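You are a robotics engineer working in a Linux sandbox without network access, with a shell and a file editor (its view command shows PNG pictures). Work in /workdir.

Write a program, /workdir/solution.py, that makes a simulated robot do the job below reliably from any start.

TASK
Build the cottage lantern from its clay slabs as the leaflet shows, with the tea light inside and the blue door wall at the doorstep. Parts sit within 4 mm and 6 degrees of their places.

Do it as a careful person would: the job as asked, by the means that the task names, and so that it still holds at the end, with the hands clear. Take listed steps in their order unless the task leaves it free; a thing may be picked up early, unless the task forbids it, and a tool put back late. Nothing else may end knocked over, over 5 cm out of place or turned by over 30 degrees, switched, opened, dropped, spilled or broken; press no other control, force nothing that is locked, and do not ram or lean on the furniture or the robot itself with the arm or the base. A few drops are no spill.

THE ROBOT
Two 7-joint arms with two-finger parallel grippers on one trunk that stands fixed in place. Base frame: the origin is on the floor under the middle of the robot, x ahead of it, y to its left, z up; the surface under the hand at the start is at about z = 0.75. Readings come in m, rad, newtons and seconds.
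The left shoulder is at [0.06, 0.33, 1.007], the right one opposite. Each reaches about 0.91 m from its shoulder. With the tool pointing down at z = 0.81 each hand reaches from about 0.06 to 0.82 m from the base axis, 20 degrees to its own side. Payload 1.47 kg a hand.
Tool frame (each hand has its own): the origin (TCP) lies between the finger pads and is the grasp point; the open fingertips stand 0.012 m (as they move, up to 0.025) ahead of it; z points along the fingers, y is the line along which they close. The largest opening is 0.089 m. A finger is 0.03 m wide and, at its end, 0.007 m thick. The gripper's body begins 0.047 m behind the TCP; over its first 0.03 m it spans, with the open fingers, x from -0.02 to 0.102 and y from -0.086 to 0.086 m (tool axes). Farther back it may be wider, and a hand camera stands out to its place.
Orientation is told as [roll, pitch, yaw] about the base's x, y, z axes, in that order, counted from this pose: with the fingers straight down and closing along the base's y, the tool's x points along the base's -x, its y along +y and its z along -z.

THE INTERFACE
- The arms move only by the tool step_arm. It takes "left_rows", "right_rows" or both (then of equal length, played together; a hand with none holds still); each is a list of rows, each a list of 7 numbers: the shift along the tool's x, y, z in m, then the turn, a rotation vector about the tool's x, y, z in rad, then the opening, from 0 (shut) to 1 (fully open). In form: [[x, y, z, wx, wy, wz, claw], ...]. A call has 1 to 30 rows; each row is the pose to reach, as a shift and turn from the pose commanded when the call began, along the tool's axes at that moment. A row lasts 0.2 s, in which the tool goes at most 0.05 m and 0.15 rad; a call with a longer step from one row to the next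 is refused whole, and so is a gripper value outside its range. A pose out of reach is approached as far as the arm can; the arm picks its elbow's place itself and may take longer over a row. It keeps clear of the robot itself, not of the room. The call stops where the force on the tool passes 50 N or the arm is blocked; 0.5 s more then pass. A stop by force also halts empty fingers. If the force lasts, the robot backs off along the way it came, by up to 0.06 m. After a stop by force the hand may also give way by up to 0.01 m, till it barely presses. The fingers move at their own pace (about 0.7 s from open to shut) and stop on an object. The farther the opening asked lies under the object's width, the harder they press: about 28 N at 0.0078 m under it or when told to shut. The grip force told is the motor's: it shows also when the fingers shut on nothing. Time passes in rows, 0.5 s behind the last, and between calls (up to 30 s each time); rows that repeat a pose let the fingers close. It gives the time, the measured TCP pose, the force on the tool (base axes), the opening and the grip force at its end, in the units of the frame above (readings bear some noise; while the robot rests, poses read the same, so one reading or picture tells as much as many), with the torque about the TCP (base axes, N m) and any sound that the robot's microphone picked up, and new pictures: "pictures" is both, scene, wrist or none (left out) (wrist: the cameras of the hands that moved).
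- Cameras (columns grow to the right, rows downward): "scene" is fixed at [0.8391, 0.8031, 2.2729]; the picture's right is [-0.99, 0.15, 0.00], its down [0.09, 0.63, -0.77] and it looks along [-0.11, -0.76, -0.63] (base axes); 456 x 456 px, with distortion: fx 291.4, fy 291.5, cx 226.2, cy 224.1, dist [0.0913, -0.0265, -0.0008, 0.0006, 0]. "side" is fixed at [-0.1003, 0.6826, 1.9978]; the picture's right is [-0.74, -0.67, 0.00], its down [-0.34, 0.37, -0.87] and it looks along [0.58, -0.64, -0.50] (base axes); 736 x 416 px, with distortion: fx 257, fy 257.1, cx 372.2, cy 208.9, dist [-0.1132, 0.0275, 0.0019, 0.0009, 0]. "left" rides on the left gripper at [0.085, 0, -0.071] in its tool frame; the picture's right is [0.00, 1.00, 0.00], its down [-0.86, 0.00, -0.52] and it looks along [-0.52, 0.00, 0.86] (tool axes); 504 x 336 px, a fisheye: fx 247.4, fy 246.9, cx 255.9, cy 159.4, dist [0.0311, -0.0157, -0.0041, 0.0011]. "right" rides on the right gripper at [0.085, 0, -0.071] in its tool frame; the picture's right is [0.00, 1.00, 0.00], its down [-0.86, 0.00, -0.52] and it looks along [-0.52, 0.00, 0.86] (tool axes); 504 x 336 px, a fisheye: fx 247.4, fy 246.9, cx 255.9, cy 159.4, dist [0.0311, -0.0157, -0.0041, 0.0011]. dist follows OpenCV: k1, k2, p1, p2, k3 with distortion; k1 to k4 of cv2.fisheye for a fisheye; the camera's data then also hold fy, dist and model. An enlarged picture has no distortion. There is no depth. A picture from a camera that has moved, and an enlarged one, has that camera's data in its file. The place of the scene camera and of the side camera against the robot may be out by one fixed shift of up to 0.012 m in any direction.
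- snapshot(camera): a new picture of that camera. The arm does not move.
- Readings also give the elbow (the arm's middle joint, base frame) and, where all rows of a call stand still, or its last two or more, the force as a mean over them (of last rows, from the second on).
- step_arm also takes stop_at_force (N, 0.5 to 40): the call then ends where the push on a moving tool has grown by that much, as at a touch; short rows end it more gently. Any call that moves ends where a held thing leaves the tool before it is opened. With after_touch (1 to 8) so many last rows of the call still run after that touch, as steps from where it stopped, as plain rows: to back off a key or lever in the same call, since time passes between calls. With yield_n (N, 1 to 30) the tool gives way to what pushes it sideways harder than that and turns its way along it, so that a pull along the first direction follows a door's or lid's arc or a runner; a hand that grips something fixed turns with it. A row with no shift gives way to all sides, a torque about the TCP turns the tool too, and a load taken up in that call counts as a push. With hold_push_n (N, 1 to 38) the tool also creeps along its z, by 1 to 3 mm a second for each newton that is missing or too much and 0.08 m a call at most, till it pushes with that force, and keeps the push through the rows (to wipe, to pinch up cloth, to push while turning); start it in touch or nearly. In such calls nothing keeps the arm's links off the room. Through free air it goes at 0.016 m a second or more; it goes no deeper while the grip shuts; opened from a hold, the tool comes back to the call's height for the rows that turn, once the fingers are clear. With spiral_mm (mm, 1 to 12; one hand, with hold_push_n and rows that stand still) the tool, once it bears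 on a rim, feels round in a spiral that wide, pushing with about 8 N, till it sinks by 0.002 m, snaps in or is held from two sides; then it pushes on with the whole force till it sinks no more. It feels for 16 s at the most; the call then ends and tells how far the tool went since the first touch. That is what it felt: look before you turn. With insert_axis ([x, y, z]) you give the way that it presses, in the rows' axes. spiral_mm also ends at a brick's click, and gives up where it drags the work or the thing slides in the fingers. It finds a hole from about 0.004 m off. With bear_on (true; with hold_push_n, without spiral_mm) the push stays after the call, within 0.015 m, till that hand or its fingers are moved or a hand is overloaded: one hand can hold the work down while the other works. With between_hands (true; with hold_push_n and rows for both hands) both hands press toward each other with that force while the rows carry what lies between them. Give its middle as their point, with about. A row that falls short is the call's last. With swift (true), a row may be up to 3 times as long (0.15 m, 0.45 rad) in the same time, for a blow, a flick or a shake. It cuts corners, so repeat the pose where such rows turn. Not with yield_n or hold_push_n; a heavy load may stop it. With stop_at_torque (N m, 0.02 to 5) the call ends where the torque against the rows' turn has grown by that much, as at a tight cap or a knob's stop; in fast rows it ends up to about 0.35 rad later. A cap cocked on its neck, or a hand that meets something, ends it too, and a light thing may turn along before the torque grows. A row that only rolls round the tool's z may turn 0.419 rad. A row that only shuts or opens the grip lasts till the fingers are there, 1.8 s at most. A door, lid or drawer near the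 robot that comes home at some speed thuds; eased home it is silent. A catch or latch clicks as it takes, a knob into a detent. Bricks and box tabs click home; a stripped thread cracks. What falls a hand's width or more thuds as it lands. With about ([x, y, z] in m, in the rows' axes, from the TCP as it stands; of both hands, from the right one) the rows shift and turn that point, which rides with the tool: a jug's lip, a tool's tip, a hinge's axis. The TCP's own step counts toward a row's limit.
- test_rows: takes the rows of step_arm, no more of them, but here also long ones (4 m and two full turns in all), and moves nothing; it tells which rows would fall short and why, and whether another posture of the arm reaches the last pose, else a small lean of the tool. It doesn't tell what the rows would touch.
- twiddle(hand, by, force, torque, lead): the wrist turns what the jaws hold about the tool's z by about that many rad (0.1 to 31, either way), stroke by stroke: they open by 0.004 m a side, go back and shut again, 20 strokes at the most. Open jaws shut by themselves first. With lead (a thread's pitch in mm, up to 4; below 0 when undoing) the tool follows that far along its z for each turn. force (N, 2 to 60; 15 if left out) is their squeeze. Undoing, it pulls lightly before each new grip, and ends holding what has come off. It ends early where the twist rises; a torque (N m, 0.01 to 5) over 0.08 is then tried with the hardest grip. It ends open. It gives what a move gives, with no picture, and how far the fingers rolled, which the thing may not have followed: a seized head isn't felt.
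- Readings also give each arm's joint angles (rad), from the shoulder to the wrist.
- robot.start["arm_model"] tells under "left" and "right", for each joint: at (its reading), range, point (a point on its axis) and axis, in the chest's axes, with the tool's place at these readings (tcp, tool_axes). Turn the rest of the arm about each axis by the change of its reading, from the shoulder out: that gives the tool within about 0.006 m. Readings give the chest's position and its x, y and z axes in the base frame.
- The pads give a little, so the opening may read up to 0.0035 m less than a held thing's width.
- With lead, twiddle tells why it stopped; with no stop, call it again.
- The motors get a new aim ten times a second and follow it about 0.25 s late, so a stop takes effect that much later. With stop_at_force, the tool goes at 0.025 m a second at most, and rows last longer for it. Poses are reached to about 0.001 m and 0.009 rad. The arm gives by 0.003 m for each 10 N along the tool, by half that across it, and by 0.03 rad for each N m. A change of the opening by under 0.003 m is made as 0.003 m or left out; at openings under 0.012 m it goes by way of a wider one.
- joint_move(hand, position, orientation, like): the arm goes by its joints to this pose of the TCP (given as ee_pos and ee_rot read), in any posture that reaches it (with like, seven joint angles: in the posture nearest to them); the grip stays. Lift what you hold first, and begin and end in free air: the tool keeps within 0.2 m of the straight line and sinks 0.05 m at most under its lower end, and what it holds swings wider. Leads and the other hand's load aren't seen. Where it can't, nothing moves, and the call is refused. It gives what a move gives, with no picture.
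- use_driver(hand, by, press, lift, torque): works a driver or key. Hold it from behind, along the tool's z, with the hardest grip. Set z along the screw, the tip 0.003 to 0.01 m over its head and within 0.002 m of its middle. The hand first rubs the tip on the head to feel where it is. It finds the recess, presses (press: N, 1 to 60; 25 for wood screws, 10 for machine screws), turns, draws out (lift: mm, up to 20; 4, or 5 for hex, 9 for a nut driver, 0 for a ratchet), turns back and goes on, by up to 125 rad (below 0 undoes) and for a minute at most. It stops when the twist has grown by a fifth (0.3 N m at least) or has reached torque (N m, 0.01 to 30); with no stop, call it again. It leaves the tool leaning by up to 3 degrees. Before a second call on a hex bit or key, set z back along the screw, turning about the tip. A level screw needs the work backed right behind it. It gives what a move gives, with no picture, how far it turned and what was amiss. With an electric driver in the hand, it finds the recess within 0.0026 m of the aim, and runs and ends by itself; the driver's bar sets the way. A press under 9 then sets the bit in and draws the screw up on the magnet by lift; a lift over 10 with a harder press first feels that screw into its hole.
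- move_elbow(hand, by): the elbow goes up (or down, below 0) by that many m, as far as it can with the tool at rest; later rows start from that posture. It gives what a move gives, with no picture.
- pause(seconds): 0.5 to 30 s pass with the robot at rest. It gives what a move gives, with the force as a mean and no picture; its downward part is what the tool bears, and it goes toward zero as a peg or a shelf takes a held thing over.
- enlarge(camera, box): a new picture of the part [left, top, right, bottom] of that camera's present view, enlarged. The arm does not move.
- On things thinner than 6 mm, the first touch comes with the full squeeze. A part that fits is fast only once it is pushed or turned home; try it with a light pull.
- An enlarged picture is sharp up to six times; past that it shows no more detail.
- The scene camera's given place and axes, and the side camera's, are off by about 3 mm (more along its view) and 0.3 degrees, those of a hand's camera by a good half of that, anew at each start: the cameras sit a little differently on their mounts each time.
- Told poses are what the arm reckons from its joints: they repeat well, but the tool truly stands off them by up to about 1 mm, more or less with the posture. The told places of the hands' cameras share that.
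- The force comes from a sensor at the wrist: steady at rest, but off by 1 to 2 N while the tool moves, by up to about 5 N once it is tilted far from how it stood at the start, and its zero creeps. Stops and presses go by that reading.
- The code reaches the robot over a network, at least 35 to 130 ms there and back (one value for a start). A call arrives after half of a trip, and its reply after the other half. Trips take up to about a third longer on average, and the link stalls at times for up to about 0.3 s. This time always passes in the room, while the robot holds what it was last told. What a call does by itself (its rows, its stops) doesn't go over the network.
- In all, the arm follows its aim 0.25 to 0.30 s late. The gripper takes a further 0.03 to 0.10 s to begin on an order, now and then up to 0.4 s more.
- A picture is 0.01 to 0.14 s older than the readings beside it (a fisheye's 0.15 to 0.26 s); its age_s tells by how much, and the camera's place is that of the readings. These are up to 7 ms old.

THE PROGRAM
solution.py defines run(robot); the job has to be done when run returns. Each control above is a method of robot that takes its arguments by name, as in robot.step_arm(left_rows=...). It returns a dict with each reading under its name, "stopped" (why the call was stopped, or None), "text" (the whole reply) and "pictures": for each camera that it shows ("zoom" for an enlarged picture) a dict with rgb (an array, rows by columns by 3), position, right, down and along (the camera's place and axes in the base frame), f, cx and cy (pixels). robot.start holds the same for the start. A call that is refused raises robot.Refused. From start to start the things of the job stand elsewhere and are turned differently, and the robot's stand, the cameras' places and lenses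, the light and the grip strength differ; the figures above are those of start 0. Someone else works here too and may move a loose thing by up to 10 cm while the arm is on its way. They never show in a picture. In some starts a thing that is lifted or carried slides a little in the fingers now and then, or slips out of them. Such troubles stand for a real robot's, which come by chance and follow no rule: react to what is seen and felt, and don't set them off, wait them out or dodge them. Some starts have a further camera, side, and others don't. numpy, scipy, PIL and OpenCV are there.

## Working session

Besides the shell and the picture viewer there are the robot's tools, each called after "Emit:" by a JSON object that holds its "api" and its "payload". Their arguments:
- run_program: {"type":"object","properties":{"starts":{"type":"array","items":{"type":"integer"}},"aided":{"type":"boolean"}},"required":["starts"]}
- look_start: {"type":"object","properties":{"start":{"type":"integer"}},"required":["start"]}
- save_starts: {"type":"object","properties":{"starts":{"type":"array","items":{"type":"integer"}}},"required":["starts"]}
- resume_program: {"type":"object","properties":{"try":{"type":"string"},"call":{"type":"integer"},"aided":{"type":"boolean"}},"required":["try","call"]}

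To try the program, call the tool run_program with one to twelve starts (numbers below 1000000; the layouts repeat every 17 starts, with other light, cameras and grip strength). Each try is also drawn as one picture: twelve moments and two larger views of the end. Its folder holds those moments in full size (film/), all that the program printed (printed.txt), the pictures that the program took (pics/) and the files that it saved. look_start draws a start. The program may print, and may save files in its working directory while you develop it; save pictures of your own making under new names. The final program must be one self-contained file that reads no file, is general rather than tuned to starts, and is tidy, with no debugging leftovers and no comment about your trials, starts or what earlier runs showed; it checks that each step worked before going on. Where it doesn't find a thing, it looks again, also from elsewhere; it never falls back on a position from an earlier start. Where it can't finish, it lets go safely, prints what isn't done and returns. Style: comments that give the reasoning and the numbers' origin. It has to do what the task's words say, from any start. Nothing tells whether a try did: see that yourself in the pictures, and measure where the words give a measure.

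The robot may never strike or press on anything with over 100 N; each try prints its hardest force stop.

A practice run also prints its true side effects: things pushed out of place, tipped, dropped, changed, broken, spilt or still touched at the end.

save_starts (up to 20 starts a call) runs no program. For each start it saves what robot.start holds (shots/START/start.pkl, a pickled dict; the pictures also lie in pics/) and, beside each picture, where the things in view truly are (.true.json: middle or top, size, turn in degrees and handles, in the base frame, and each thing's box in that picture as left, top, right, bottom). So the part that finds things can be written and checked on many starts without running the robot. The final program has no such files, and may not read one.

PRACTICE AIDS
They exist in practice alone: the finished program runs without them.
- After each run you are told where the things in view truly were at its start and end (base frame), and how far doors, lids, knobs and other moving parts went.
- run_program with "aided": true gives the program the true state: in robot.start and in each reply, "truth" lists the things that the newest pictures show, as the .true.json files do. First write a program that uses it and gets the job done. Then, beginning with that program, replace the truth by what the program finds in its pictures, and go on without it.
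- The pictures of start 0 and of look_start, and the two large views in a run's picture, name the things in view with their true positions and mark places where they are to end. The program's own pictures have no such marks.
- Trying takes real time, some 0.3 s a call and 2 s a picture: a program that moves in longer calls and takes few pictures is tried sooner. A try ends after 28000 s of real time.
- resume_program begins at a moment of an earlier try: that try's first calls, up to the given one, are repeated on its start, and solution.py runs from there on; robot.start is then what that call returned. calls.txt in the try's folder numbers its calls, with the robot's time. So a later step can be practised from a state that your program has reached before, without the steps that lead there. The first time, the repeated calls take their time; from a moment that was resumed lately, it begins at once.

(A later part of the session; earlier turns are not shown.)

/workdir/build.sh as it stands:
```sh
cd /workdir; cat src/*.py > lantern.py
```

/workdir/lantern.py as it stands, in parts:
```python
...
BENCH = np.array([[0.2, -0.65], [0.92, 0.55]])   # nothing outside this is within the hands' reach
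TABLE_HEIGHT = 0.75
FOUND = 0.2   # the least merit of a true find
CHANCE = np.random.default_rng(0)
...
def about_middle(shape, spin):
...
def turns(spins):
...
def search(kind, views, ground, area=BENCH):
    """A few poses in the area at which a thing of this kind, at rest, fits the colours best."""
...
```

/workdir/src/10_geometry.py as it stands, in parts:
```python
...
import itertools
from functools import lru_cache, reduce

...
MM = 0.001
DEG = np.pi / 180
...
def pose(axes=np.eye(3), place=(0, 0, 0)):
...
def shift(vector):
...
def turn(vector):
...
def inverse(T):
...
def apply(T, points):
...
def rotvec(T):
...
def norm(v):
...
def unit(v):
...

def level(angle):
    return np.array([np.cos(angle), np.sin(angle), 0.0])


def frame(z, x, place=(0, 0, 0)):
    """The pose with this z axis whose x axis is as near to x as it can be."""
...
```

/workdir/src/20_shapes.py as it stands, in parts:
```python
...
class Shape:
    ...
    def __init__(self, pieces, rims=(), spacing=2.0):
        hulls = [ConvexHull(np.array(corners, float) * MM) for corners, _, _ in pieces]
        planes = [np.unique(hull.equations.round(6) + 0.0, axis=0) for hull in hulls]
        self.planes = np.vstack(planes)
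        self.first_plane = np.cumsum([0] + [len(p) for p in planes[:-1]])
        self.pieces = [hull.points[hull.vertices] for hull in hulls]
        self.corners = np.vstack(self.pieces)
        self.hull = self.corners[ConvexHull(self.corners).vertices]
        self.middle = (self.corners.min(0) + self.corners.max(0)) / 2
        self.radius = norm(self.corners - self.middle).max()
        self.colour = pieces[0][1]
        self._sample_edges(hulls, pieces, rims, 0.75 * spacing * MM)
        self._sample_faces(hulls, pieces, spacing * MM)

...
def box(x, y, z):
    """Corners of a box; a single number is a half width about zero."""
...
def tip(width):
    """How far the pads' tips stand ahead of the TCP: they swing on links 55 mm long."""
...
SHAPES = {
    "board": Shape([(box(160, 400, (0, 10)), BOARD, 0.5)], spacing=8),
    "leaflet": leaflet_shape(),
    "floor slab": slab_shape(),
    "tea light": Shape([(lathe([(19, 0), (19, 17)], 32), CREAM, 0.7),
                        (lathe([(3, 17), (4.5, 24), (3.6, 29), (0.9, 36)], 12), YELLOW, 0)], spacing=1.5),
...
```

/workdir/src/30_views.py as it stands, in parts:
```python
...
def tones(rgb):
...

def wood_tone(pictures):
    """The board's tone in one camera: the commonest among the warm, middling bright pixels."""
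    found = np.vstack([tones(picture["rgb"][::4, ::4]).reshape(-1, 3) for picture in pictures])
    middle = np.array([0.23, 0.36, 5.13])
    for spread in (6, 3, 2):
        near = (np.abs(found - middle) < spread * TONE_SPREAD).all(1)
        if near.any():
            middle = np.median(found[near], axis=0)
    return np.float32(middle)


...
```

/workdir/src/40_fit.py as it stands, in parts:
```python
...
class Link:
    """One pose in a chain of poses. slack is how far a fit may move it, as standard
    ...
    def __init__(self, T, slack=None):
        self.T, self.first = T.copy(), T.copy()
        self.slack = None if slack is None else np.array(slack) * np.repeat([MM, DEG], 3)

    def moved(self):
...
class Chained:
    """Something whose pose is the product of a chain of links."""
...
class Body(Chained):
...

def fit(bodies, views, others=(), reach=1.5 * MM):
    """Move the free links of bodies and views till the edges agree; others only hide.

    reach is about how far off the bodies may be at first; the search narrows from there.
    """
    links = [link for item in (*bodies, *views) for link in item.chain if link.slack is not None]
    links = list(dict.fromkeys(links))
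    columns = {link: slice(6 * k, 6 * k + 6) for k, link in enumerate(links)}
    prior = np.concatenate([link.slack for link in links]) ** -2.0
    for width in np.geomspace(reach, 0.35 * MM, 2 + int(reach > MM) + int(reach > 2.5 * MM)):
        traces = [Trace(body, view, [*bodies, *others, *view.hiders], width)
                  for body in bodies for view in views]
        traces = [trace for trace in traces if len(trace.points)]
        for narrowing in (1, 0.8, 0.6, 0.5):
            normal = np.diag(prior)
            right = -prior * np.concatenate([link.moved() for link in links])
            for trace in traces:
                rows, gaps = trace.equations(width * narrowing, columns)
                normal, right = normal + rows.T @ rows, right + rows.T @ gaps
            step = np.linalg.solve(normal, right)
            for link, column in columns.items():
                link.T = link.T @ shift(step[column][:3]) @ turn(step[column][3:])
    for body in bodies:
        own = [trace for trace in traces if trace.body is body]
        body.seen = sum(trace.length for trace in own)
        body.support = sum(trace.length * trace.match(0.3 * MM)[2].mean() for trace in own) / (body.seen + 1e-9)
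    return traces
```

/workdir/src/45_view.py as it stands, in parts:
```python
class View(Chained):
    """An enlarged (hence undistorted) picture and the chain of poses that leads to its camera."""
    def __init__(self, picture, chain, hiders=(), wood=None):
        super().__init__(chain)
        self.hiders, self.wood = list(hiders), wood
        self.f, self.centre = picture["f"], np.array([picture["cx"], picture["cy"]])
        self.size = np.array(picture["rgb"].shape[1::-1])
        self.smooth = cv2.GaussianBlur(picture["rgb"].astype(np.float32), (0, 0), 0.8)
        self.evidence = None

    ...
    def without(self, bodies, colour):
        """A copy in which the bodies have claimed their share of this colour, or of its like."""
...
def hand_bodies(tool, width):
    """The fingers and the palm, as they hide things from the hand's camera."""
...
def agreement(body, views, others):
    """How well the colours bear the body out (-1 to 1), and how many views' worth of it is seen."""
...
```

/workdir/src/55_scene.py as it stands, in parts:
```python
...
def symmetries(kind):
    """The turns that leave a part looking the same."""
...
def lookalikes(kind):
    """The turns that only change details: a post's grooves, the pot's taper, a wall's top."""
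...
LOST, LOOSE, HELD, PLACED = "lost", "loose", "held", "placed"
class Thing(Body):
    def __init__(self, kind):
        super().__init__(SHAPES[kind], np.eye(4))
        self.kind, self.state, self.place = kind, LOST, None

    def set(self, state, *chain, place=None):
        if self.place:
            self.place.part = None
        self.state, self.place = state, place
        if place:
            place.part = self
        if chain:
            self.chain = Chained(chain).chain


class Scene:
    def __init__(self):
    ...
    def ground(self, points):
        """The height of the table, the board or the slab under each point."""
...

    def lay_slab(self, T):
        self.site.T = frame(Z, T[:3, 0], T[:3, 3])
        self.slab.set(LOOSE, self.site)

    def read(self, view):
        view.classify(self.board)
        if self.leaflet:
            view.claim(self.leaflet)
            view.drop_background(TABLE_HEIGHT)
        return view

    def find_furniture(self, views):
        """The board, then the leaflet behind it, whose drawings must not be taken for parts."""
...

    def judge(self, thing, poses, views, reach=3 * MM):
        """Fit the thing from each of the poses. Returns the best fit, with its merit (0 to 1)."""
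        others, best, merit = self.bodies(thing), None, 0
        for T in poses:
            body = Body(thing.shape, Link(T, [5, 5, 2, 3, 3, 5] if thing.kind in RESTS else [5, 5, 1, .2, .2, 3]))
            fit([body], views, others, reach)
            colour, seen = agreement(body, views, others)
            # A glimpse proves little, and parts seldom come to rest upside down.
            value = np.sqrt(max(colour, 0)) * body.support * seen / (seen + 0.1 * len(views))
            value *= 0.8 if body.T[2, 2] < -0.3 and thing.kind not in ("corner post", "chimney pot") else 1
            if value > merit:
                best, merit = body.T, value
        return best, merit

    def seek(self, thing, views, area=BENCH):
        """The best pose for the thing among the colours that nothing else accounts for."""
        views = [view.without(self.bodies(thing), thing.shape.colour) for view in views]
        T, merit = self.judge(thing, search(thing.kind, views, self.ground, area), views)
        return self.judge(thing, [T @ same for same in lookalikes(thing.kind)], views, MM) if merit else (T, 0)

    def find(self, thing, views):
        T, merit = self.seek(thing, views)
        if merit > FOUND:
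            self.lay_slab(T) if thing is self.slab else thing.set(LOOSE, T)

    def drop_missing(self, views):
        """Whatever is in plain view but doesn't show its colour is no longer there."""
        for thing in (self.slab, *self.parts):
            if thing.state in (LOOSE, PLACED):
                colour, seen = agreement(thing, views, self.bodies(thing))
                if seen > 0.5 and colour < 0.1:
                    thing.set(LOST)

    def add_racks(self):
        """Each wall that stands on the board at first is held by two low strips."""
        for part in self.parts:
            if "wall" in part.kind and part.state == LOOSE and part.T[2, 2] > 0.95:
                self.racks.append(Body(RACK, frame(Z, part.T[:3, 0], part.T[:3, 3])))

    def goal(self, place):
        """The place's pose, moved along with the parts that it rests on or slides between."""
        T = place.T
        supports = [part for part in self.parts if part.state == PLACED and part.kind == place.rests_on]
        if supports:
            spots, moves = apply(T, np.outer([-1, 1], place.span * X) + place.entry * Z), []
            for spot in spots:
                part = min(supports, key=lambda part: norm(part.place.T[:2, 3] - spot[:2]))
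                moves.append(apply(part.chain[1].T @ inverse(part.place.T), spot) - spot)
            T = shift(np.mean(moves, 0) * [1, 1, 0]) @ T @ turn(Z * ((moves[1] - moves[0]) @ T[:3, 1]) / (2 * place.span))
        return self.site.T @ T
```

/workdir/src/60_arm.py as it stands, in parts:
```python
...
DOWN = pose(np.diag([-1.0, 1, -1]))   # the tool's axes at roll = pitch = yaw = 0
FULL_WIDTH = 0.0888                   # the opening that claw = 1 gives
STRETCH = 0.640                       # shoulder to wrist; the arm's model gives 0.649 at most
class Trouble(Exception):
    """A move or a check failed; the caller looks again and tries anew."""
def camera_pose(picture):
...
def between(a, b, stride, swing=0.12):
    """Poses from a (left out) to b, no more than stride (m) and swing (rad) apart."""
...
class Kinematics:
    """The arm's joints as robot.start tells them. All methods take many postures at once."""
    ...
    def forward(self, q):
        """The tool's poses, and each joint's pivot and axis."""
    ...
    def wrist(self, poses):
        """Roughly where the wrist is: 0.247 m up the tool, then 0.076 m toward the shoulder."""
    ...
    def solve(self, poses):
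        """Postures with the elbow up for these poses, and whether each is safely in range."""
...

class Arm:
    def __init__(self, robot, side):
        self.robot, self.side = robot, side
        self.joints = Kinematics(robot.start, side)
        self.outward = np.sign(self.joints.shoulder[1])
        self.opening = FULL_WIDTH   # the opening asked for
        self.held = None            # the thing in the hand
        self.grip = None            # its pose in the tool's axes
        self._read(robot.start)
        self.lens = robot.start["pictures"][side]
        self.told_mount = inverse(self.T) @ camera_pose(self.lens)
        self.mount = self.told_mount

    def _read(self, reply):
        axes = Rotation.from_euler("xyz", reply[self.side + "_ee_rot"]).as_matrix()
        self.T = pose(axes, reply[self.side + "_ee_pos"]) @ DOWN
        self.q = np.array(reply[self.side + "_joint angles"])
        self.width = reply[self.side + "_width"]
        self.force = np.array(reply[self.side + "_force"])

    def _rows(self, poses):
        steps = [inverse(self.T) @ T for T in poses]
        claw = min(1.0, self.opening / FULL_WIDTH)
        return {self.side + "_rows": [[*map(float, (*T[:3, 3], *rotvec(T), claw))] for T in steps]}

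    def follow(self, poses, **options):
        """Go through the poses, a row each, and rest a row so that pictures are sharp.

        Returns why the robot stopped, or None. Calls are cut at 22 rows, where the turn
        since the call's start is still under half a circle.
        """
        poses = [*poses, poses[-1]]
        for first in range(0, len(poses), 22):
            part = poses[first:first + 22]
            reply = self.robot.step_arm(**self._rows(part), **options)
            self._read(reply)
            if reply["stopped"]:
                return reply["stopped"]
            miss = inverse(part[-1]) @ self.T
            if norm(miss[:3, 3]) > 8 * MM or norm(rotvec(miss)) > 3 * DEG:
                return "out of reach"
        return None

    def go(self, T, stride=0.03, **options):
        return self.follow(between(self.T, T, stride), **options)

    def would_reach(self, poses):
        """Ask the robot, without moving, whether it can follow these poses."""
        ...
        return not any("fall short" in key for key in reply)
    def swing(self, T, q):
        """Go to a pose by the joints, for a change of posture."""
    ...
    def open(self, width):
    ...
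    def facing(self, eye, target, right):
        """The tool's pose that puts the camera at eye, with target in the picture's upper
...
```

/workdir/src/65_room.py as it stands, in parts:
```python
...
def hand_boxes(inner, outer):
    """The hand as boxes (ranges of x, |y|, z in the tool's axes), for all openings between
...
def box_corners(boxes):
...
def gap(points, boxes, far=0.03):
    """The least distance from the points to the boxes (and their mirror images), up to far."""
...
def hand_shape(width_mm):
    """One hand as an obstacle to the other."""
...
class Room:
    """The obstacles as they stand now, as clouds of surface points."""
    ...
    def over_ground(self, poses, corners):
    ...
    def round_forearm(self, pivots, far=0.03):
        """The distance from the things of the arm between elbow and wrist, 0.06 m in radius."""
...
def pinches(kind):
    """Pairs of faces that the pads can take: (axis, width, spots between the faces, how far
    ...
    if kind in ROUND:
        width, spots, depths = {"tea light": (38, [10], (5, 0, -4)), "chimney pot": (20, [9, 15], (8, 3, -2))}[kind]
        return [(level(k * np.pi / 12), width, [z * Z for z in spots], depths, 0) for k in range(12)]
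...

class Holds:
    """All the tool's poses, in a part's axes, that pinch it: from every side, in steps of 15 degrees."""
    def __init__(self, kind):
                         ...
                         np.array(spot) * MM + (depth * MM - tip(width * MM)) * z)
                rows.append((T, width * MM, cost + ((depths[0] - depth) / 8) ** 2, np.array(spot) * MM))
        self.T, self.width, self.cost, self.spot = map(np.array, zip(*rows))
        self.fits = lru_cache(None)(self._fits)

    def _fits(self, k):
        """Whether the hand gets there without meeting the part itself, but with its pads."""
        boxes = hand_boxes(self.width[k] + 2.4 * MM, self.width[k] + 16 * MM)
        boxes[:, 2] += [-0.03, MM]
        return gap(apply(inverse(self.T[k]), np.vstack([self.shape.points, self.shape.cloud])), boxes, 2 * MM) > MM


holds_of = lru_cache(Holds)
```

```bash
cd /workdir && cat dev.py && cat t10.py && cat survey_sol.py
```

```text
from lantern import *
import json,glob,os
def loadpic(n):
    d=json.load(open(n+'.json'));d['rgb']=np.ascontiguousarray(cv2.imread(n+'.png')[...,::-1]);return d
def campose(d): 
    return pose(Rotation.from_matrix(np.array([d['right'],d['down'],d['along']]).T).as_matrix(),d['position'])
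def overlay(view,traces,k=1,gamma=.7,label=''):
    im=(255*(view.smooth[...,::-1]/255.)**gamma).astype('u1');im=cv2.resize(im,None,fx=k,fy=k,interpolation=cv2.INTER_CUBIC)
    for t in traces:
        if t.view is not view: continue
        P,g,l=t.match(.3*MM);u=view.project(P)[0]
        for p,ll in zip(u,l):
            cv2.circle(im,(int((p[0]+.5)*k*16-8),int((p[1]+.5)*k*16-8)),16,(0,255,0) if ll>.4 else (0,0,255),-1,cv2.LINE_AA,4)
    cv2.putText(im,label,(3,14),0,.5,(255,255,0),1)
    return im
def sheet(ims,cols,out,size=None):
    if size: ims=[cv2.resize(i,None,fx=size/max(i.shape),fy=size/max(i.shape),interpolation=cv2.INTER_AREA) for i in ims]
    h=max(i.shape[0] for i in ims);w=max(i.shape[1] for i in ims)
    ims=[np.pad(i,((0,h-i.shape[0]),(0,w-i.shape[1]),(0,0))) for i in ims]
    while len(ims)%cols: ims.append(np.zeros_like(ims[0]))
    cv2.imwrite(out,np.vstack([np.hstack(ims[i:i+cols]) for i in range(0,len(ims),cols)]))
NAMES={'green floor slab':'floor slab','battery tea light':'tea light','brown corner post':'corner post','crested roof piece':'crested roof'}
def truth_pose(t):
    kind=NAMES.get(t['name'],t['name']);sh=SHAPES[kind]
    return kind,shift(t['centre'])@turn(Z*t['yaw']*DEG)@shift(-sh.middle)
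def truths(s):
    th={}
    for f in glob.glob(f'/workdir/shots/{s}/pics/*.true.json'):
        for t in json.load(open(f))['things']: th[(t['name'],tuple(t['centre']))]=t
    return list(th.values())
import pickle
def survey_pics(s):
    f=sorted(glob.glob(f'/workdir/runs/0[01][08]_start{s}/survey.pkl'))[-1]
    d=pickle.load(open(f,'rb'));return [(side,T,w,p) for k,side,T,w,p in d['pics'] if k=='survey'],d['mounts']
def ortho(view,z,xr=(.25,1.0),yr=(-.65,.55),res=.001):
    x,y=np.meshgrid(np.arange(xr[1],xr[0],-res),np.arange(yr[1],yr[0],-res),indexing='ij')
    P=np.stack([x,y,np.full_like(x,z)],-1);u=view.project(P)[0]
    return sample(np.ascontiguousarray(view.smooth[...,::-1]).astype('u1'),u),view.shows(P)

PAL=np.array([(200,170,110),(90,110,130),(0,0,0),(0,200,0),(120,60,20),(255,0,0),(255,255,0),(0,80,255),(255,255,255),(200,0,200),(255,255,255)],'u1')[:,::-1]
def classmap(v):
    e=v.evidence;k=e[GREEN:].argmax(0)+GREEN;m=e[GREEN:].max(0)
    im=np.where((m>0)[...,None],PAL[k],np.where((e[BOARD]>0.3)[...,None],PAL[0],60)).astype('u1');return im
def survey_views(s):
    d=pickle.load(open(sorted(glob.glob(f'/workdir/runs/0[01][08]_start{s}/survey.pkl'))[-1],'rb'))
    pics,m=survey_pics(s);mounts={};vs=[]
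    for sd in m:
        k,_,T,w,p=[x for x in d['pics'] if x[0]=='fingers' and x[1]==sd][0] if s else [x for x in d['pics'] if x[0]=='survey' and x[1]==sd][2]
        best=[]
        for dz in(-3,0,3):
            l=Link(m[sd],[2,2,2,.03,.03,.03]);l.T=shift(Z*dz*MM)@l.T
            B=hand_bodies(np.eye(4),w);fit(B[:2],[View(p,[l])],B[2:],reach=2*MM);best.append((B[0].support+B[1].support,l.T))
        mounts[sd]=Link(max(best,key=lambda b:b[0])[1],[.4,.4,.4,.15,.15,.15])
    wood={sd:wood_tone([p for q,_,_,p in pics if q==sd]) for sd in m}
    for sd,_,w,p in pics:
        tool=Link(campose(p)@inverse(m[sd]),[.4,.4,.4,.07,.07,.07])
        v=View(p,[tool,mounts[sd]],hand_bodies(tool,w));v.side=sd;v.wood=wood[sd];vs.append(v)
    return vs
def draw(vs,B,out='v/a.png',cols=4,size=None,hide=True):
    ims=[]
    for v in vs:
        tr=[Trace(b,v,[*B,*v.hiders] if hide else [b],1*MM) for b in B]
        ims.append(overlay(v,[t for t in tr if len(t.points)],gamma=.9))
    sheet(ims,cols,out,size)
from dev import *
import time,sys
np.set_printoptions(precision=2,suppress=True,linewidth=150)
KINDS=["floor slab","leaflet","chimney roof","crested roof","crested roof","ridge beam"]+["corner post"]*4+["door wall"]+["window wall"]*2+["gable wall"]*2+["long grey wall"]+["short grey wall"]*2+["tea light","chimney pot"]
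for s in map(int,sys.argv[1:]):
    vs=survey_views(s);t00=time.time()
    sl=[(l,l.slack) for v in vs for l in v.chain]
    def free(on):
        for l,k in sl: l.slack=k if on else None
    free(0)
    for v in vs: v.classify(v.wood)
    P=search('board',vs,lambda p:0.75+0*p[...,0])
    board=Body(SHAPES['board'],Link(P[0],[10,10,1,.1,.1,2]));fit([board],vs,reach=20*MM)
    for v in vs: v.classify(v.wood,board)
    def ground(p):
        l=np.abs(apply(inverse(board.T),p));return .75+.01*((l[...,0]<.16)&(l[...,1]<.4))
    known=[];tr=[truth_pose(t)+(t,) for t in truths(s)];Q=[];E=[]
    for kind in KINDS:
        t0=time.time();sh=SHAPES[kind]
        P=search(kind,vs,ground) if kind!='leaflet' else [leaflet_pose(vs,board)];res=[]
        for T in P:
            b=Body(sh,Link(T,[5,5,2,3,3,5] if kind in RESTS else [10,10,1,.1,.1,5]));fit([b],vs,known,reach=(3 if kind in RESTS else 5)*MM)
            ra,se=agreement(b,vs,known);res.append((max(ra,0)**.5*b.support*(1 if b.T[2,2]>-.3 else .75)*se/(se+.5),ra,se,b))
        res.sort(key=lambda r:-r[0]);b=res[0][3];known.append(b)
        if kind in('floor slab','door wall'):
            free(1);fit([board]+[k for k in known if k.shape is not SHAPES['leaflet']],vs,reach=3*MM);free(0)
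        for v in vs: v.claim(b,COLOURS if kind=='leaflet' else set(sh.colours))
        if kind=='leaflet':
            for v in vs: v.drop_background(.75)
        c=apply(b.T,sh.middle);d=[norm(c-t['centre']) for k,T,t in tr if k==kind];Q.append(res[0][0])
        e=min(d) if d and not(kind=='crested roof' and min(d)>.05) else 0;E.append(e*1000)
        if res[0][0]<.3 or e>.005: print(f"  {kind:16s}",(c*1000).round(),f"err {e*1000:5.1f} tilt {np.arccos(b.T[2,2])/DEG:4.0f}",' | '.join(f"{r[1]:.2f} {r[3].support:.2f} {r[2]:.1f}" for r in res[:3]))
    print(s,'board',board.T[:3,3],round(board.support,2),'med q',np.median(Q).round(2),'med err',np.median(E).round(1),round(time.time()-t00,1))
    draw([vs[k] for k in (0,2,4,6,3,7)],known+[board],cols=3)
import sys,pickle; sys.path.insert(0,'/workdir')
from lantern import *
np.set_printoptions(precision=2,suppress=True,linewidth=150)
def run(robot):
    out=[]
    arms={s:Arm(robot,s) for s in('left','right')}
    def home(a):
        T=shift([.36,.48*a.outward,1.08])@turn(Z*(np.pi))@DOWN
        q,ok=a.joints.solve([T]);a.swing(T,q[0])
    for a in arms.values(): home(a)
    for side,cols in (('right',((.52,-.5),(.62,-.25))),('left',((.52,0.),(.62,.25)))):
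        a=arms[side]
        for k,(x,y) in enumerate(cols):
            for tx in (.72,.43):
                tgt=np.array([tx,y,.76]);T=a.facing(np.array([x,y,1.17]),tgt,-Y)
                q,ok=a.joints.solve([T]);r=a.swing(T,q[0]);a.follow([a.T])
                if r: print(r)
                p=a.picture(tgt+np.array(box(.19,.3,0)));out.append(('survey',side,a.T,a.width,p))
                if k==1:
                    p=a.picture(apply(a.T,np.array(box(.018,.06,(-.02,.016)))));out.append(('fingers',side,a.T,a.width,p))
        home(a)
    pickle.dump(dict(pics=out,mounts={s:a.told_mount for s,a in arms.items()}),open('survey.pkl','wb'))
```

View /workdir/start0/pics/000_scene.png

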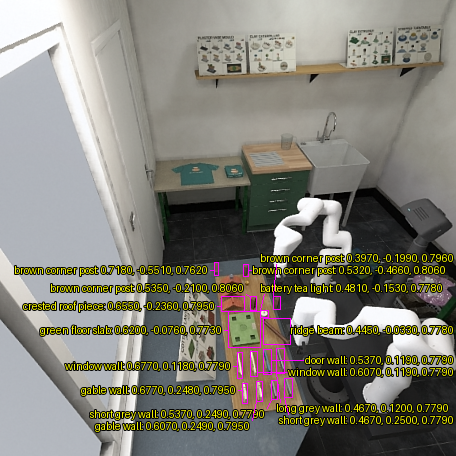

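```bash
cd /workdir && ls -t v | head -30; ls runs; ls runs/010_start0 runs/010_start1 2>/dev/null; cat t8.py; cat t11.py t12.py
```

```text
a.png
b.png
d.png
c.png
m3.png
m2.png
m1.png
m0.png
002_start0
003_start0
004_start0
005_start0
006_start11
006_start2
007_start0
008_start0
009_start0
010_start1
010_start11
010_start16
010_start2
010_start3
010_start6
010_start8
runs/010_start1:
calls.txt
film
film.png
pics
printed.txt
solution.py
survey.pkl
from dev import *
ab={'green floor slab':'slab','battery tea light':'tea','brown corner post':'post','crested roof piece':'roof','ridge beam':'beam'}
for s in range(17):
    o=[]
    for t in sorted(truths(s),key=lambda t:t['name']):
        if t['name'] in ab or t['name']=='door wall':
            c=np.array(t['centre'])*1000
            o.append(f"{ab.get(t['name'],'door')}({c[0]:.0f},{c[1]:.0f},{c[2]:.0f} y{t['yaw']:.0f}"+(f" t{t['tilt']:.0f}" if t['tilt'] else '')+')')
    print(s,' '.join(o))
from dev import *
from faces import face_offsets
np.set_printoptions(precision=2,suppress=True,linewidth=150)
def plate(half,y,z,r):
    arcs=[(half-r+r*np.cos(a),-r+r*np.sin(a)) for a in np.linspace(0,np.pi/2,4)]
    return [(s*x,yy,zz) for x,h in arcs for s in(1,-1) for yy in y for zz in (z[1]+h,z[0])]
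F=Shape([(plate(15.2,(0,1.7),(-39,-.8),4.5),DARK,.5),(plate(16,(1.7,6.5),(-41,0),5),DARK,.3),(box(8.5,(6.5,12),(-41,-10)),DARK,.3),(box(15,(2,18),(-52,-41)),DARK,-1)],spacing=1)
VS=[];BS=[];M=[]
for s in (0,1,2,3,6,8,11,16):
    d=pickle.load(open(glob.glob(f'runs/0[01][08]_start{s}/survey.pkl')[-1],'rb'))
    for sd in('left','right'):
        best=None
        for dz in(-3,0,3):
            m=Link(d['mounts'][sd],[2,2,2,.15,.15,.15]);m.T=shift(Z*dz*MM)@m.T
            ps=[x for x in d['pics'] if x[1]==sd and x[0] in('fingers','survey')];w=ps[0][3]
            vs=[View(x[4],[m]) for x in ps];B=[Body(F,turn(Z*k*np.pi)@shift([0,w/2,tip(w)]),Link(np.eye(4),[.01]*6)) for k in(0,1)]
            tr=fit(B,vs,reach=2*MM);sup=np.mean([b.support for b in B])
            if best is None or sup>best[0]: best=(sup,m,vs,B,tr,dz)
        sup,m,vs,B,tr,dz=best;o=(m.T[:3,3]-m.first[:3,3])*1000;M.append(o);print(s,sd,w,dz,round(sup,2),o,m.moved()[3:]/DEG)
        for b in B:b.kind='finger'
        VS+=vs;BS.append((B,tr))
print(np.mean(M,0),np.std(M,0))
face_offsets([b for B,_ in BS for b in B],VS,[t for _,tr in BS for t in tr])
v=VS[-9];tr=[t for _,tr in BS for t in tr]
sheet([overlay(VS[k],tr,2,.5)[280:800] for k in (15,len(VS)-9)],2,'v/a.png')
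from dev import *
np.set_printoptions(precision=2,suppress=True,linewidth=150)
st=pickle.load(open('shots/0/start.pkl','rb'))
class R: start=st
for side,ys in(('right',(-.45,-.2,-.33,-.08)),('left',(.05,.3,.17,.4))):
    a=Arm(R,side)
    for y,(x,z,tx) in zip(ys,[(.38,1.13,.58)]*2+[(.64,1.17,.52)]*2):
        T=a.facing(np.array([x,y,z]),np.array([tx,y,.76]),-Y);q,ok=a.joints.solve([T]);print(side,y,T[:3,3],q[0],ok,a.joints.forward(q)[1][0,[3,5]].ravel())
print(a.joints.range.T)
```

View /workdir/v/a.png

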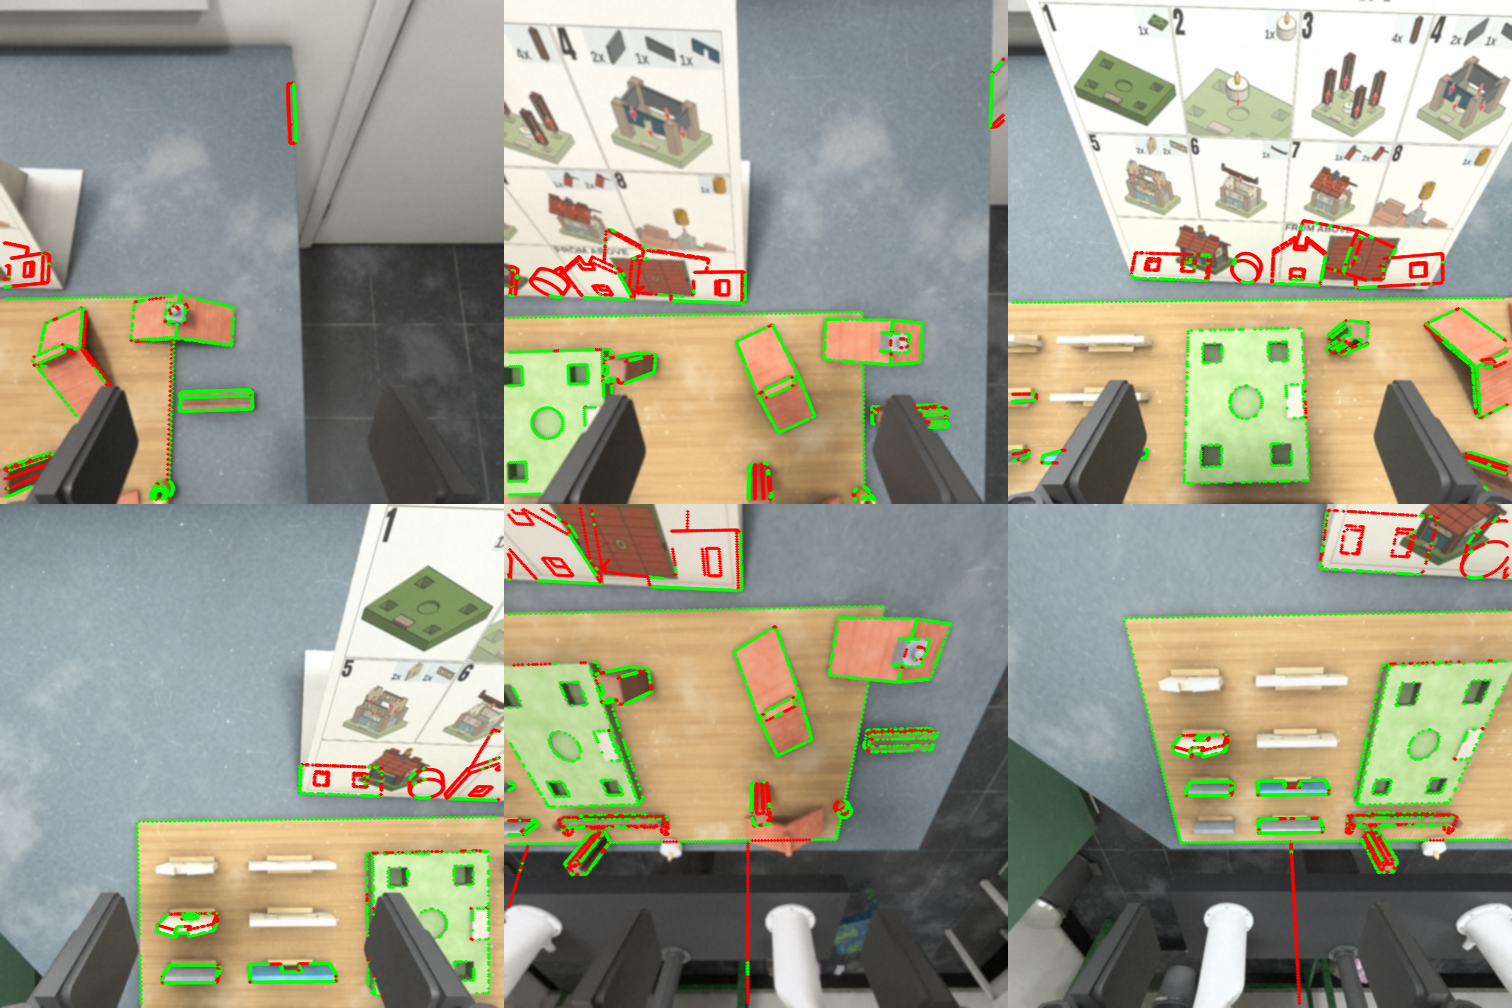

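```bash
cd /workdir && sh build.sh && python t8.py && cat runs/010_start1/calls.txt | head -20
```

```text
0 tea(481,-153,778 y165) post(532,-466,806 y-31) post(397,-199,796 y54) post(535,-210,806 y-40) post(718,-551,762 y-7 t90) roof(655,-236,795 y-90) door(537,119,779 y-90) slab(620,-76,773 y-90) beam(445,-33,778 y-56)
1 tea(387,-176,778 y-171) post(539,-304,806 y-125) post(462,-285,806 y74) post(470,-221,806 y-32) post(427,-4,806 y11) roof(620,-80,795 y-90) door(500,275,779 y-90) slab(567,72,773 y-173) beam(347,253,757 y83 t90)
2 tea(482,-168,778 y-16) post(433,20,806 y5) post(478,-528,762 y-151 t90) post(601,-500,796 y14) post(415,-310,796 y-172) roof(670,-230,795 y-90) door(550,125,779 y-90) slab(633,-25,773 y176) beam(396,-163,757 y-95 t90)
3 tea(461,-199,773 y-178 t19) post(688,-415,806 y87) post(564,-349,806 y109) post(574,-164,806 y164) post(638,-342,806 y-2) roof(718,-261,795 y-90) door(597,94,779 y-90) slab(683,-101,773 y-90) beam(526,-183,778 y86)
4 tea(487,-161,778 y-15) post(762,135,806 y41) post(557,-398,796 y-12) post(486,-321,806 y78) post(489,-7,806 y-179) roof(720,-130,795 y-90) door(600,225,779 y-90) slab(632,6,773 y-91) beam(487,126,778 y-98)
5 tea(432,-203,778 y46) post(433,-316,806 y34) post(524,-31,806 y-94) post(476,-404,806 y105) post(529,-290,806 y134) roof(666,-171,795 y-90) door(546,184,779 y-90) slab(631,-11,773 y-90) beam(481,-11,778 y-90)
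6 tea(488,-170,778 y171) post(556,-256,806 y134) post(411,-113,796 y125) post(625,-505,762 y-14 t90) post(413,-284,796 y0) roof(668,-216,795 y-179) door(546,164,779 y-90) slab(632,-30,773 y-90) beam(527,2,778 y-94)
7 tea(405,-283,778 y133) post(428,-206,806 y80) post(535,-441,806 y15) post(453,-420,806 y110) post(389,-409,806 y78) roof(590,-267,795 y87) door(484,64,779 y-89) slab(557,-118,773 y12) beam(392,-107,778 y90)
8 tea(484,-313,778 y62) post(682,-416,806 y-166) post(533,-486,762 y-3 t90) post(598,-178,806 y97) post(576,-383,806 y-64) roof(720,-180,795 y-90) door(600,175,779 y-90) slab(685,-20,773 y-90) beam(499,91,778 y92)
9 tea(361,-241,778 y33) post(543,-555,762 y136 t90) post(477,-551,796 y-48) post(609,-514,796 y28) post(375,-408,806 y-8) roof(555,-257,795 y-90) door(437,99,779 y-90) slab(487,-71,773 y96) beam(371,-96,778 y-90)
10 tea(367,-279,774 y-90 t29) post(388,-129,806 y154) post(433,-503,762 y-119 t90) post(491,-272,806 y-113) post(600,-430,806 y25) roof(618,-196,795 y-90) door(496,158,779 y-90) slab(549,-40,773 y-104) beam(432,-37,778 y-90)
11 tea(420,-309,778 y-162) post(541,-510,762 y-180 t90) post(493,-399,806 y-12) post(472,-520,762 y-178 t90) post(665,-533,762 y-176 t90) roof(614,-213,795 y-90) door(492,142,779 y-90) slab(578,-53,773 y-90) beam(436,-80,778 y-96)
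12 tea(466,-173,774 y-39 t23) post(652,-481,762 y165 t90) post(487,-52,806 y-76) post(578,-400,806 y142) post(522,-407,806 y-80) roof(720,-180,795 y-90) door(600,175,779 y-90) slab(648,-29,773 y101) beam(535,-20,778 y-90)
13 tea(440,-252,778 y-174) post(493,-273,806 y-166) post(514,36,806 y-131) post(450,-333,806 y-115) post(690,-315,806 y-61) roof(654,-154,795 y-91) door(539,203,779 y-91) slab(621,7,773 y-91) beam(471,9,778 y-91)
14 tea(419,-249,778 y-105) post(423,54,806 y-64) post(775,-359,796 y108) post(524,-463,806 y-131) post(452,-438,806 y156) roof(656,-234,795 y-90) door(538,122,779 y-90) slab(622,-74,773 y-90) beam(472,-73,778 y-90)
15 tea(408,-215,774 y-178 t26) post(520,-184,806 y-44) post(512,-10,806 y45) post(546,-438,796 y91) post(645,-310,806 y-95) roof(659,-154,795 y-89) door(535,199,779 y-89) slab(622,5,773 y-89) beam(472,4,778 y-89)
16 tea(310,-83,773 y-161 t22) post(338,43,806 y2) post(431,-253,806 y-83) post(581,-100,806 y-96) post(507,-455,762 y-178 t90) roof(364,-297,795 y9) door(441,199,779 y-89) slab(505,20,773 y2) beam(378,3,778 y-89)
1 4.4 s joint_move
2 7.5 s joint_move
3 9.3 s joint_move
4 10.3 s step_arm
5 10.4 s enlarge
6 12.2 s joint_move
7 13.1 s step_arm
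8 13.2 s enlarge
9 14.8 s joint_move
10 15.8 s step_arm
11 15.8 s enlarge
12 15.9 s enlarge
13 17.9 s joint_move
14 18.9 s step_arm
15 18.9 s enlarge
16 19.0 s enlarge
17 21.4 s joint_move
18 24.3 s joint_move
19 25.3 s step_arm
20 25.4 s enlarge
```

```bash
cd /workdir && python - <<'EOF'
import re
def sub(path, old, new, count=1):
    s=open(path).read(); assert old in s, (path, old); open(path,'w').write(s.replace(old,new,count))
sub('src/10_geometry.py','from functools import','from collections import namedtuple\nfrom functools import')
sub('src/10_geometry.py','''def level(angle):''','''def offset(a, b):
    """How far two poses are apart (m) and turned against each other (rad)."""
    change = inverse(a) @ b
    return norm(change[:3, 3]), norm(rotvec(change))


def level(angle):''')
sub('src/20_shapes.py','''        self.radius = norm(self.corners - self.middle).max()
''','''        self.radius = norm(self.corners - self.middle).max()
        self.bounds = np.transpose([self.corners.min(0), self.corners.max(0)])
''')
sub('src/40_fit.py','''        self.T, self.first = T.copy(), T.copy()
        self.slack = None if slack is None else np.array(slack) * np.repeat([MM, DEG], 3)
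''','''        self.reset(T, slack)

    def reset(self, T, slack=None):
        self.T, self.first = T.copy(), T.copy()
        self.slack = None if slack is None else np.array(slack) * np.repeat([MM, DEG], 3)
''')
sub('src/40_fit.py','''def fit(bodies, views, others=(), reach=1.5 * MM):
    """Move the free links of bodies and views till the edges agree; others only hide.

    reach is about how far off the bodies may be at first; the search narrows from there.
    """
    links = [link for item in (*bodies, *views) for link in item.chain if link.slack is not None]
    links = list(dict.fromkeys(links))
''','''def fit(bodies, views, others=(), reach=1.5 * MM, cameras=False):
    """Move the bodies' free links, and with cameras the views', till the edges agree.

    The others only hide. reach is about how far off the bodies may be at first; the search
    narrows from there.
    """
    items = [*bodies, *views] if cameras else bodies
    links = list(dict.fromkeys(link for item in items for link in item.chain if link.slack is not None))
''')
sub('src/65_room.py','"chimney pot": (20,','"chimney pot": (20.6,')
sub('src/65_room.py','''                rows.append((T, width * MM, cost + ((depths[0] - depth) / 8) ** 2, np.array(spot) * MM))
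        self.T, self.width, self.cost, self.spot = map(np.array, zip(*rows))
        self.fits = lru_cache(None)(self._fits)

    def _fits(self, k):
        """Whether the hand gets there without meeting the part itself, but with its pads."""
        boxes = hand_boxes(self.width[k] + 2.4 * MM, self.width[k] + 16 * MM)
        boxes[:, 2] += [-0.03, MM]
        return gap(apply(inverse(self.T[k]), np.vstack([self.shape.points, self.shape.cloud])), boxes, 2 * MM) > MM


holds_of = lru_cache(Holds)
''','XXX')
s=open('src/65_room.py').read()
s=s[:s.index('class Holds:')]+'''Holds = namedtuple("Holds", "T width cost fits")   # the tool's poses in a part's axes, as arrays


@lru_cache
def holds_of(kind):
    """All the ways to pinch a part: from every side, in steps of 15 degrees. Deep grips near
    the part's middle cost least, as the part is least likely to turn in them."""
    shape, rows = SHAPES[kind], []
    for axis, width, spots, depths, cost in pinches(kind):
        first = unit(np.cross(axis, Z if abs(axis[2]) < 0.5 else X))
        for angle, side, spot, depth in itertools.product(np.arange(24) * np.pi / 12, (1, -1), spots, depths):
            z = np.cos(angle) * first + np.sin(angle) * np.cross(axis, first)
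            T = pose(np.column_stack([side * np.cross(axis, z), side * axis, z]),
                     np.array(spot) * MM + (depth * MM - tip(width * MM)) * z)
            rows.append((T, width * MM, cost + ((depths[0] - depth) / 8) ** 2 + (np.hypot(*spot[:2]) / 30) ** 2))

    @lru_cache(None)
    def fits(k):
        """Whether the hand gets there and meets the part with nothing but its pads."""
        T, width, _ = rows[k]
        boxes = hand_boxes(width + 2.6 * MM, width + 16 * MM)
        boxes[:, 2] += [-0.03, MM]
        return gap(apply(inverse(T), np.vstack([shape.points, shape.cloud])), boxes, 2 * MM) > MM

    return Holds(*map(np.array, zip(*rows)), fits)


def one_hold(T, width):
    return Holds(T[None], np.array([width]), np.zeros(1), lambda k: True)
'''
open('src/65_room.py','w').write(s)

# ---- arm
s=open('src/60_arm.py').read()
a=s.index('class Arm:'); b=s.index('    def _rows(')
s=s[:a]+'''class Arm:
    def __init__(self, robot, side):
        self.robot, self.side = robot, side
        self.joints = Kinematics(robot.start, side)
        self.outward = np.sign(self.joints.shoulder[1])
        self.home = shift([0.36, 0.48 * self.outward, 1.08]) @ turn(np.pi * Z) @ DOWN
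        self.hand = Link(np.eye(4))   # the tool's pose; a held part hangs on this link
        self.opening = FULL_WIDTH     # the opening asked for
        self.held = None              # the part in the hand
        self.failures = []            # poses at which something went wrong
        self._read(robot.start)
        self.lens = robot.start["pictures"][side]
        self.mount = self.told_mount = inverse(self.T) @ camera_pose(self.lens)
        self.wood = None

    @property
    def T(self):
        return self.hand.T

    @property
    def grip(self):
        """The held part's pose in the tool's axes."""
        return inverse(self.T) @ self.held.T

    def _read(self, reply):
        axes = Rotation.from_euler("xyz", reply[self.side + "_ee_rot"]).as_matrix()
        self.hand.T = pose(axes, reply[self.side + "_ee_pos"]) @ DOWN
        self.q = np.array(reply[self.side + "_joint angles"])
        self.width = reply[self.side + "_width"]
        self.force = np.array(reply[self.side + "_force"])

    def strain(self, poses):
        """What speaks against poses: a nearly straight arm, or an earlier failure close by."""
        stretch = norm(self.joints.wrist(poses) - self.joints.shoulder)
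        cost = np.where(stretch < STRETCH + 0.005, (np.maximum(stretch - 0.58, 0) / 0.05) ** 2, np.inf)
        for T in self.failures:
            alike = (poses[..., :3, :3] * T[:3, :3]).sum((-1, -2)) > 1 + 2 * np.cos(20 * DEG)
            cost += 3 * alike * (norm(poses[..., :3, 3] - T[:3, 3]) < 0.03)
        return cost

'''+s[b:]
s=s.replace('''            miss = inverse(part[-1]) @ self.T
            if norm(miss[:3, 3]) > 8 * MM or norm(rotvec(miss)) > 3 * DEG:
''','''            apart, turned = offset(part[-1], self.T)
            if apart > 8 * MM or turned > 3 * DEG:
''')
s+='''
    def view(self, points):
        """The picture with its camera's chain. The joints' reckoning is out by up to 1 mm, and
        the mount by about 0.4 mm once it is calibrated."""
        picture = self.picture(points)
        self.hand.T = camera_pose(picture) @ inverse(self.told_mount)
        tool = Link(self.T, [.4, .4, .4, .07, .07, .07])
        return View(picture, [tool, Link(self.mount, [.4, .4, .4, .15, .15, .15])],
                    hand_bodies(self.T, self.width), self.wood)

    def calibrate(self):
        """The camera sits up to 3 mm off its told place. The open fingers, whose places are
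        known, show by how much; depth is the weakest, so three starts are tried along it."""
        picture = self.picture(apply(self.T, np.array(box(0.018, 0.06, (-0.02, 0.016)))))
        *fingers, palm = hand_bodies(np.eye(4), self.width)
        best = 0
        for depth in (-3 * MM, 0, 3 * MM):
            mount = Link(self.told_mount, [2, 2, 2, .03, .03, .03])
            mount.T = shift(depth * Z) @ mount.T
            fit(fingers, [View(picture, [mount])], [palm], 2 * MM, cameras=True)
            support = sum(finger.support for finger in fingers)
            if support > best:
                best, self.mount = support, mount.T
'''
open('src/60_arm.py','w').write(s)
sub('src/45_view.py','''        self.smooth = cv2.GaussianBlur(picture["rgb"].astype(np.float32), (0, 0), 0.8)''','''        self.smooth = cv2.GaussianBlur(picture["rgb"].astype(np.float32), (0, 0), 0.8)''')
sub('src/30_views.py','def wood_tone(pictures):','def wood_tone(views):')
sub('src/30_views.py','tones(picture["rgb"][::4, ::4]).reshape(-1, 3) for picture in pictures','tones(view.smooth[::4, ::4]).reshape(-1, 3) for view in views')

# ---- scene
s=open('src/55_scene.py').read()
a=s.index('    def lay_slab(')
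b=s.index('    def read(')
s=s[:a]+'''    def placed(self):
        return [part for part in self.parts if part.state == PLACED]

    def settled(self, shape, T):
        """The pose lowered onto the ground, and set square if it lies nearly flat on even ground."""
        up = T[2, :3]
        square = np.round(up)
        if square @ up > np.cos(6 * DEG) and norm(square) == 1:
            flat = T @ about_middle(shape, np.cross(square, up))
            corners = apply(flat, shape.hull)
            if np.ptp(self.ground(corners[corners[:, 2] < corners[:, 2].min() + 2 * MM])) == 0:
                T = flat
        corners = apply(T, shape.hull)
        drop = (corners[:, 2] - self.ground(corners)).min()
        return shift(-drop * Z) @ T if abs(drop) < 4 * MM else T   # else it lies on something

    def lay(self, thing, T):
        if thing is self.slab:
            self.site.reset(frame(Z, T[:3, 0], [*T[:2, 3], self.board.T[2, 3] + 32 * MM]))
            thing.set(LOOSE, self.site)
        else:
            thing.set(LOOSE, T)

'''+s[b:]
a=s.index('    def judge(')
b=s.index('    def drop_missing(')
s=s[:a]+'''    def judge(self, thing, poses, views, reach=3 * MM):
        """Fit the thing from each of the poses. Returns the best fit, with its merit (0 to 1)."""
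        riders = self.placed() if thing is self.slab else []
        others, best, merit = self.bodies(thing, *riders), None, 0
        for T in poses:
            middle = shift(apply(T, thing.shape.middle))
            link = Link(middle, [5, 5, 1, .2, .2, 3] if thing is self.slab else [5, 5, 1.5, 3, 3, 5])
            body = Body(thing.shape, link, inverse(middle) @ T)
            load = [Body(part.shape, *body.chain, part.chain[1].T) for part in riders]
            fit([body, *load], views, others, reach)
            colour, seen = agreement(body, views, [*others, *load])
            # A glimpse proves little, and parts seldom come to rest upside down.
            value = np.sqrt(max(colour, 0)) * body.support * seen / (seen + 0.1 * len(views))
            value *= 0.8 if body.T[2, 2] < -0.3 and thing.kind not in ("corner post", "chimney pot") else 1
            if value > merit:
                best, merit = body.T, value
        return best, merit

    def refit(self, thing, T, views, reach=3 * MM):
        """Fit the thing near this pose, then see which way round it is."""
        T, merit = self.judge(thing, [T], views, reach)
        return self.judge(thing, [T @ same for same in lookalikes(thing.kind)], views, MM) if merit else (T, 0)

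    def find(self, thing, views, area=BENCH):
        """Seek the thing among the colours that nothing else accounts for."""
        views = [view.without(self.bodies(thing), thing.shape.colour) for view in views]
        T, merit = self.judge(thing, search(thing.kind, views, self.ground, area), views)
        if merit:
            T, merit = self.refit(thing, T, views, MM)
        if merit > FOUND:
            self.lay(thing, self.settled(thing.shape, T))
        return merit

    def adjust(self, views):
        """Fit the survey's cameras to the things found, and these to the cameras."""
        things = [thing for thing in (self.slab, *self.parts) if thing.state == LOOSE]
        bodies = [Body(body.shape, Link(pose(place=body.T[:3, 3]), [3, 3, .5, .3, .3, 2]), pose(body.T[:3, :3]))
                  for body in things]
        self.board.chain[0].reset(frame(Z, self.board.T[:3, 0], self.board.T[:3, 3]), [3, 3, .3, .02, .02, 1])
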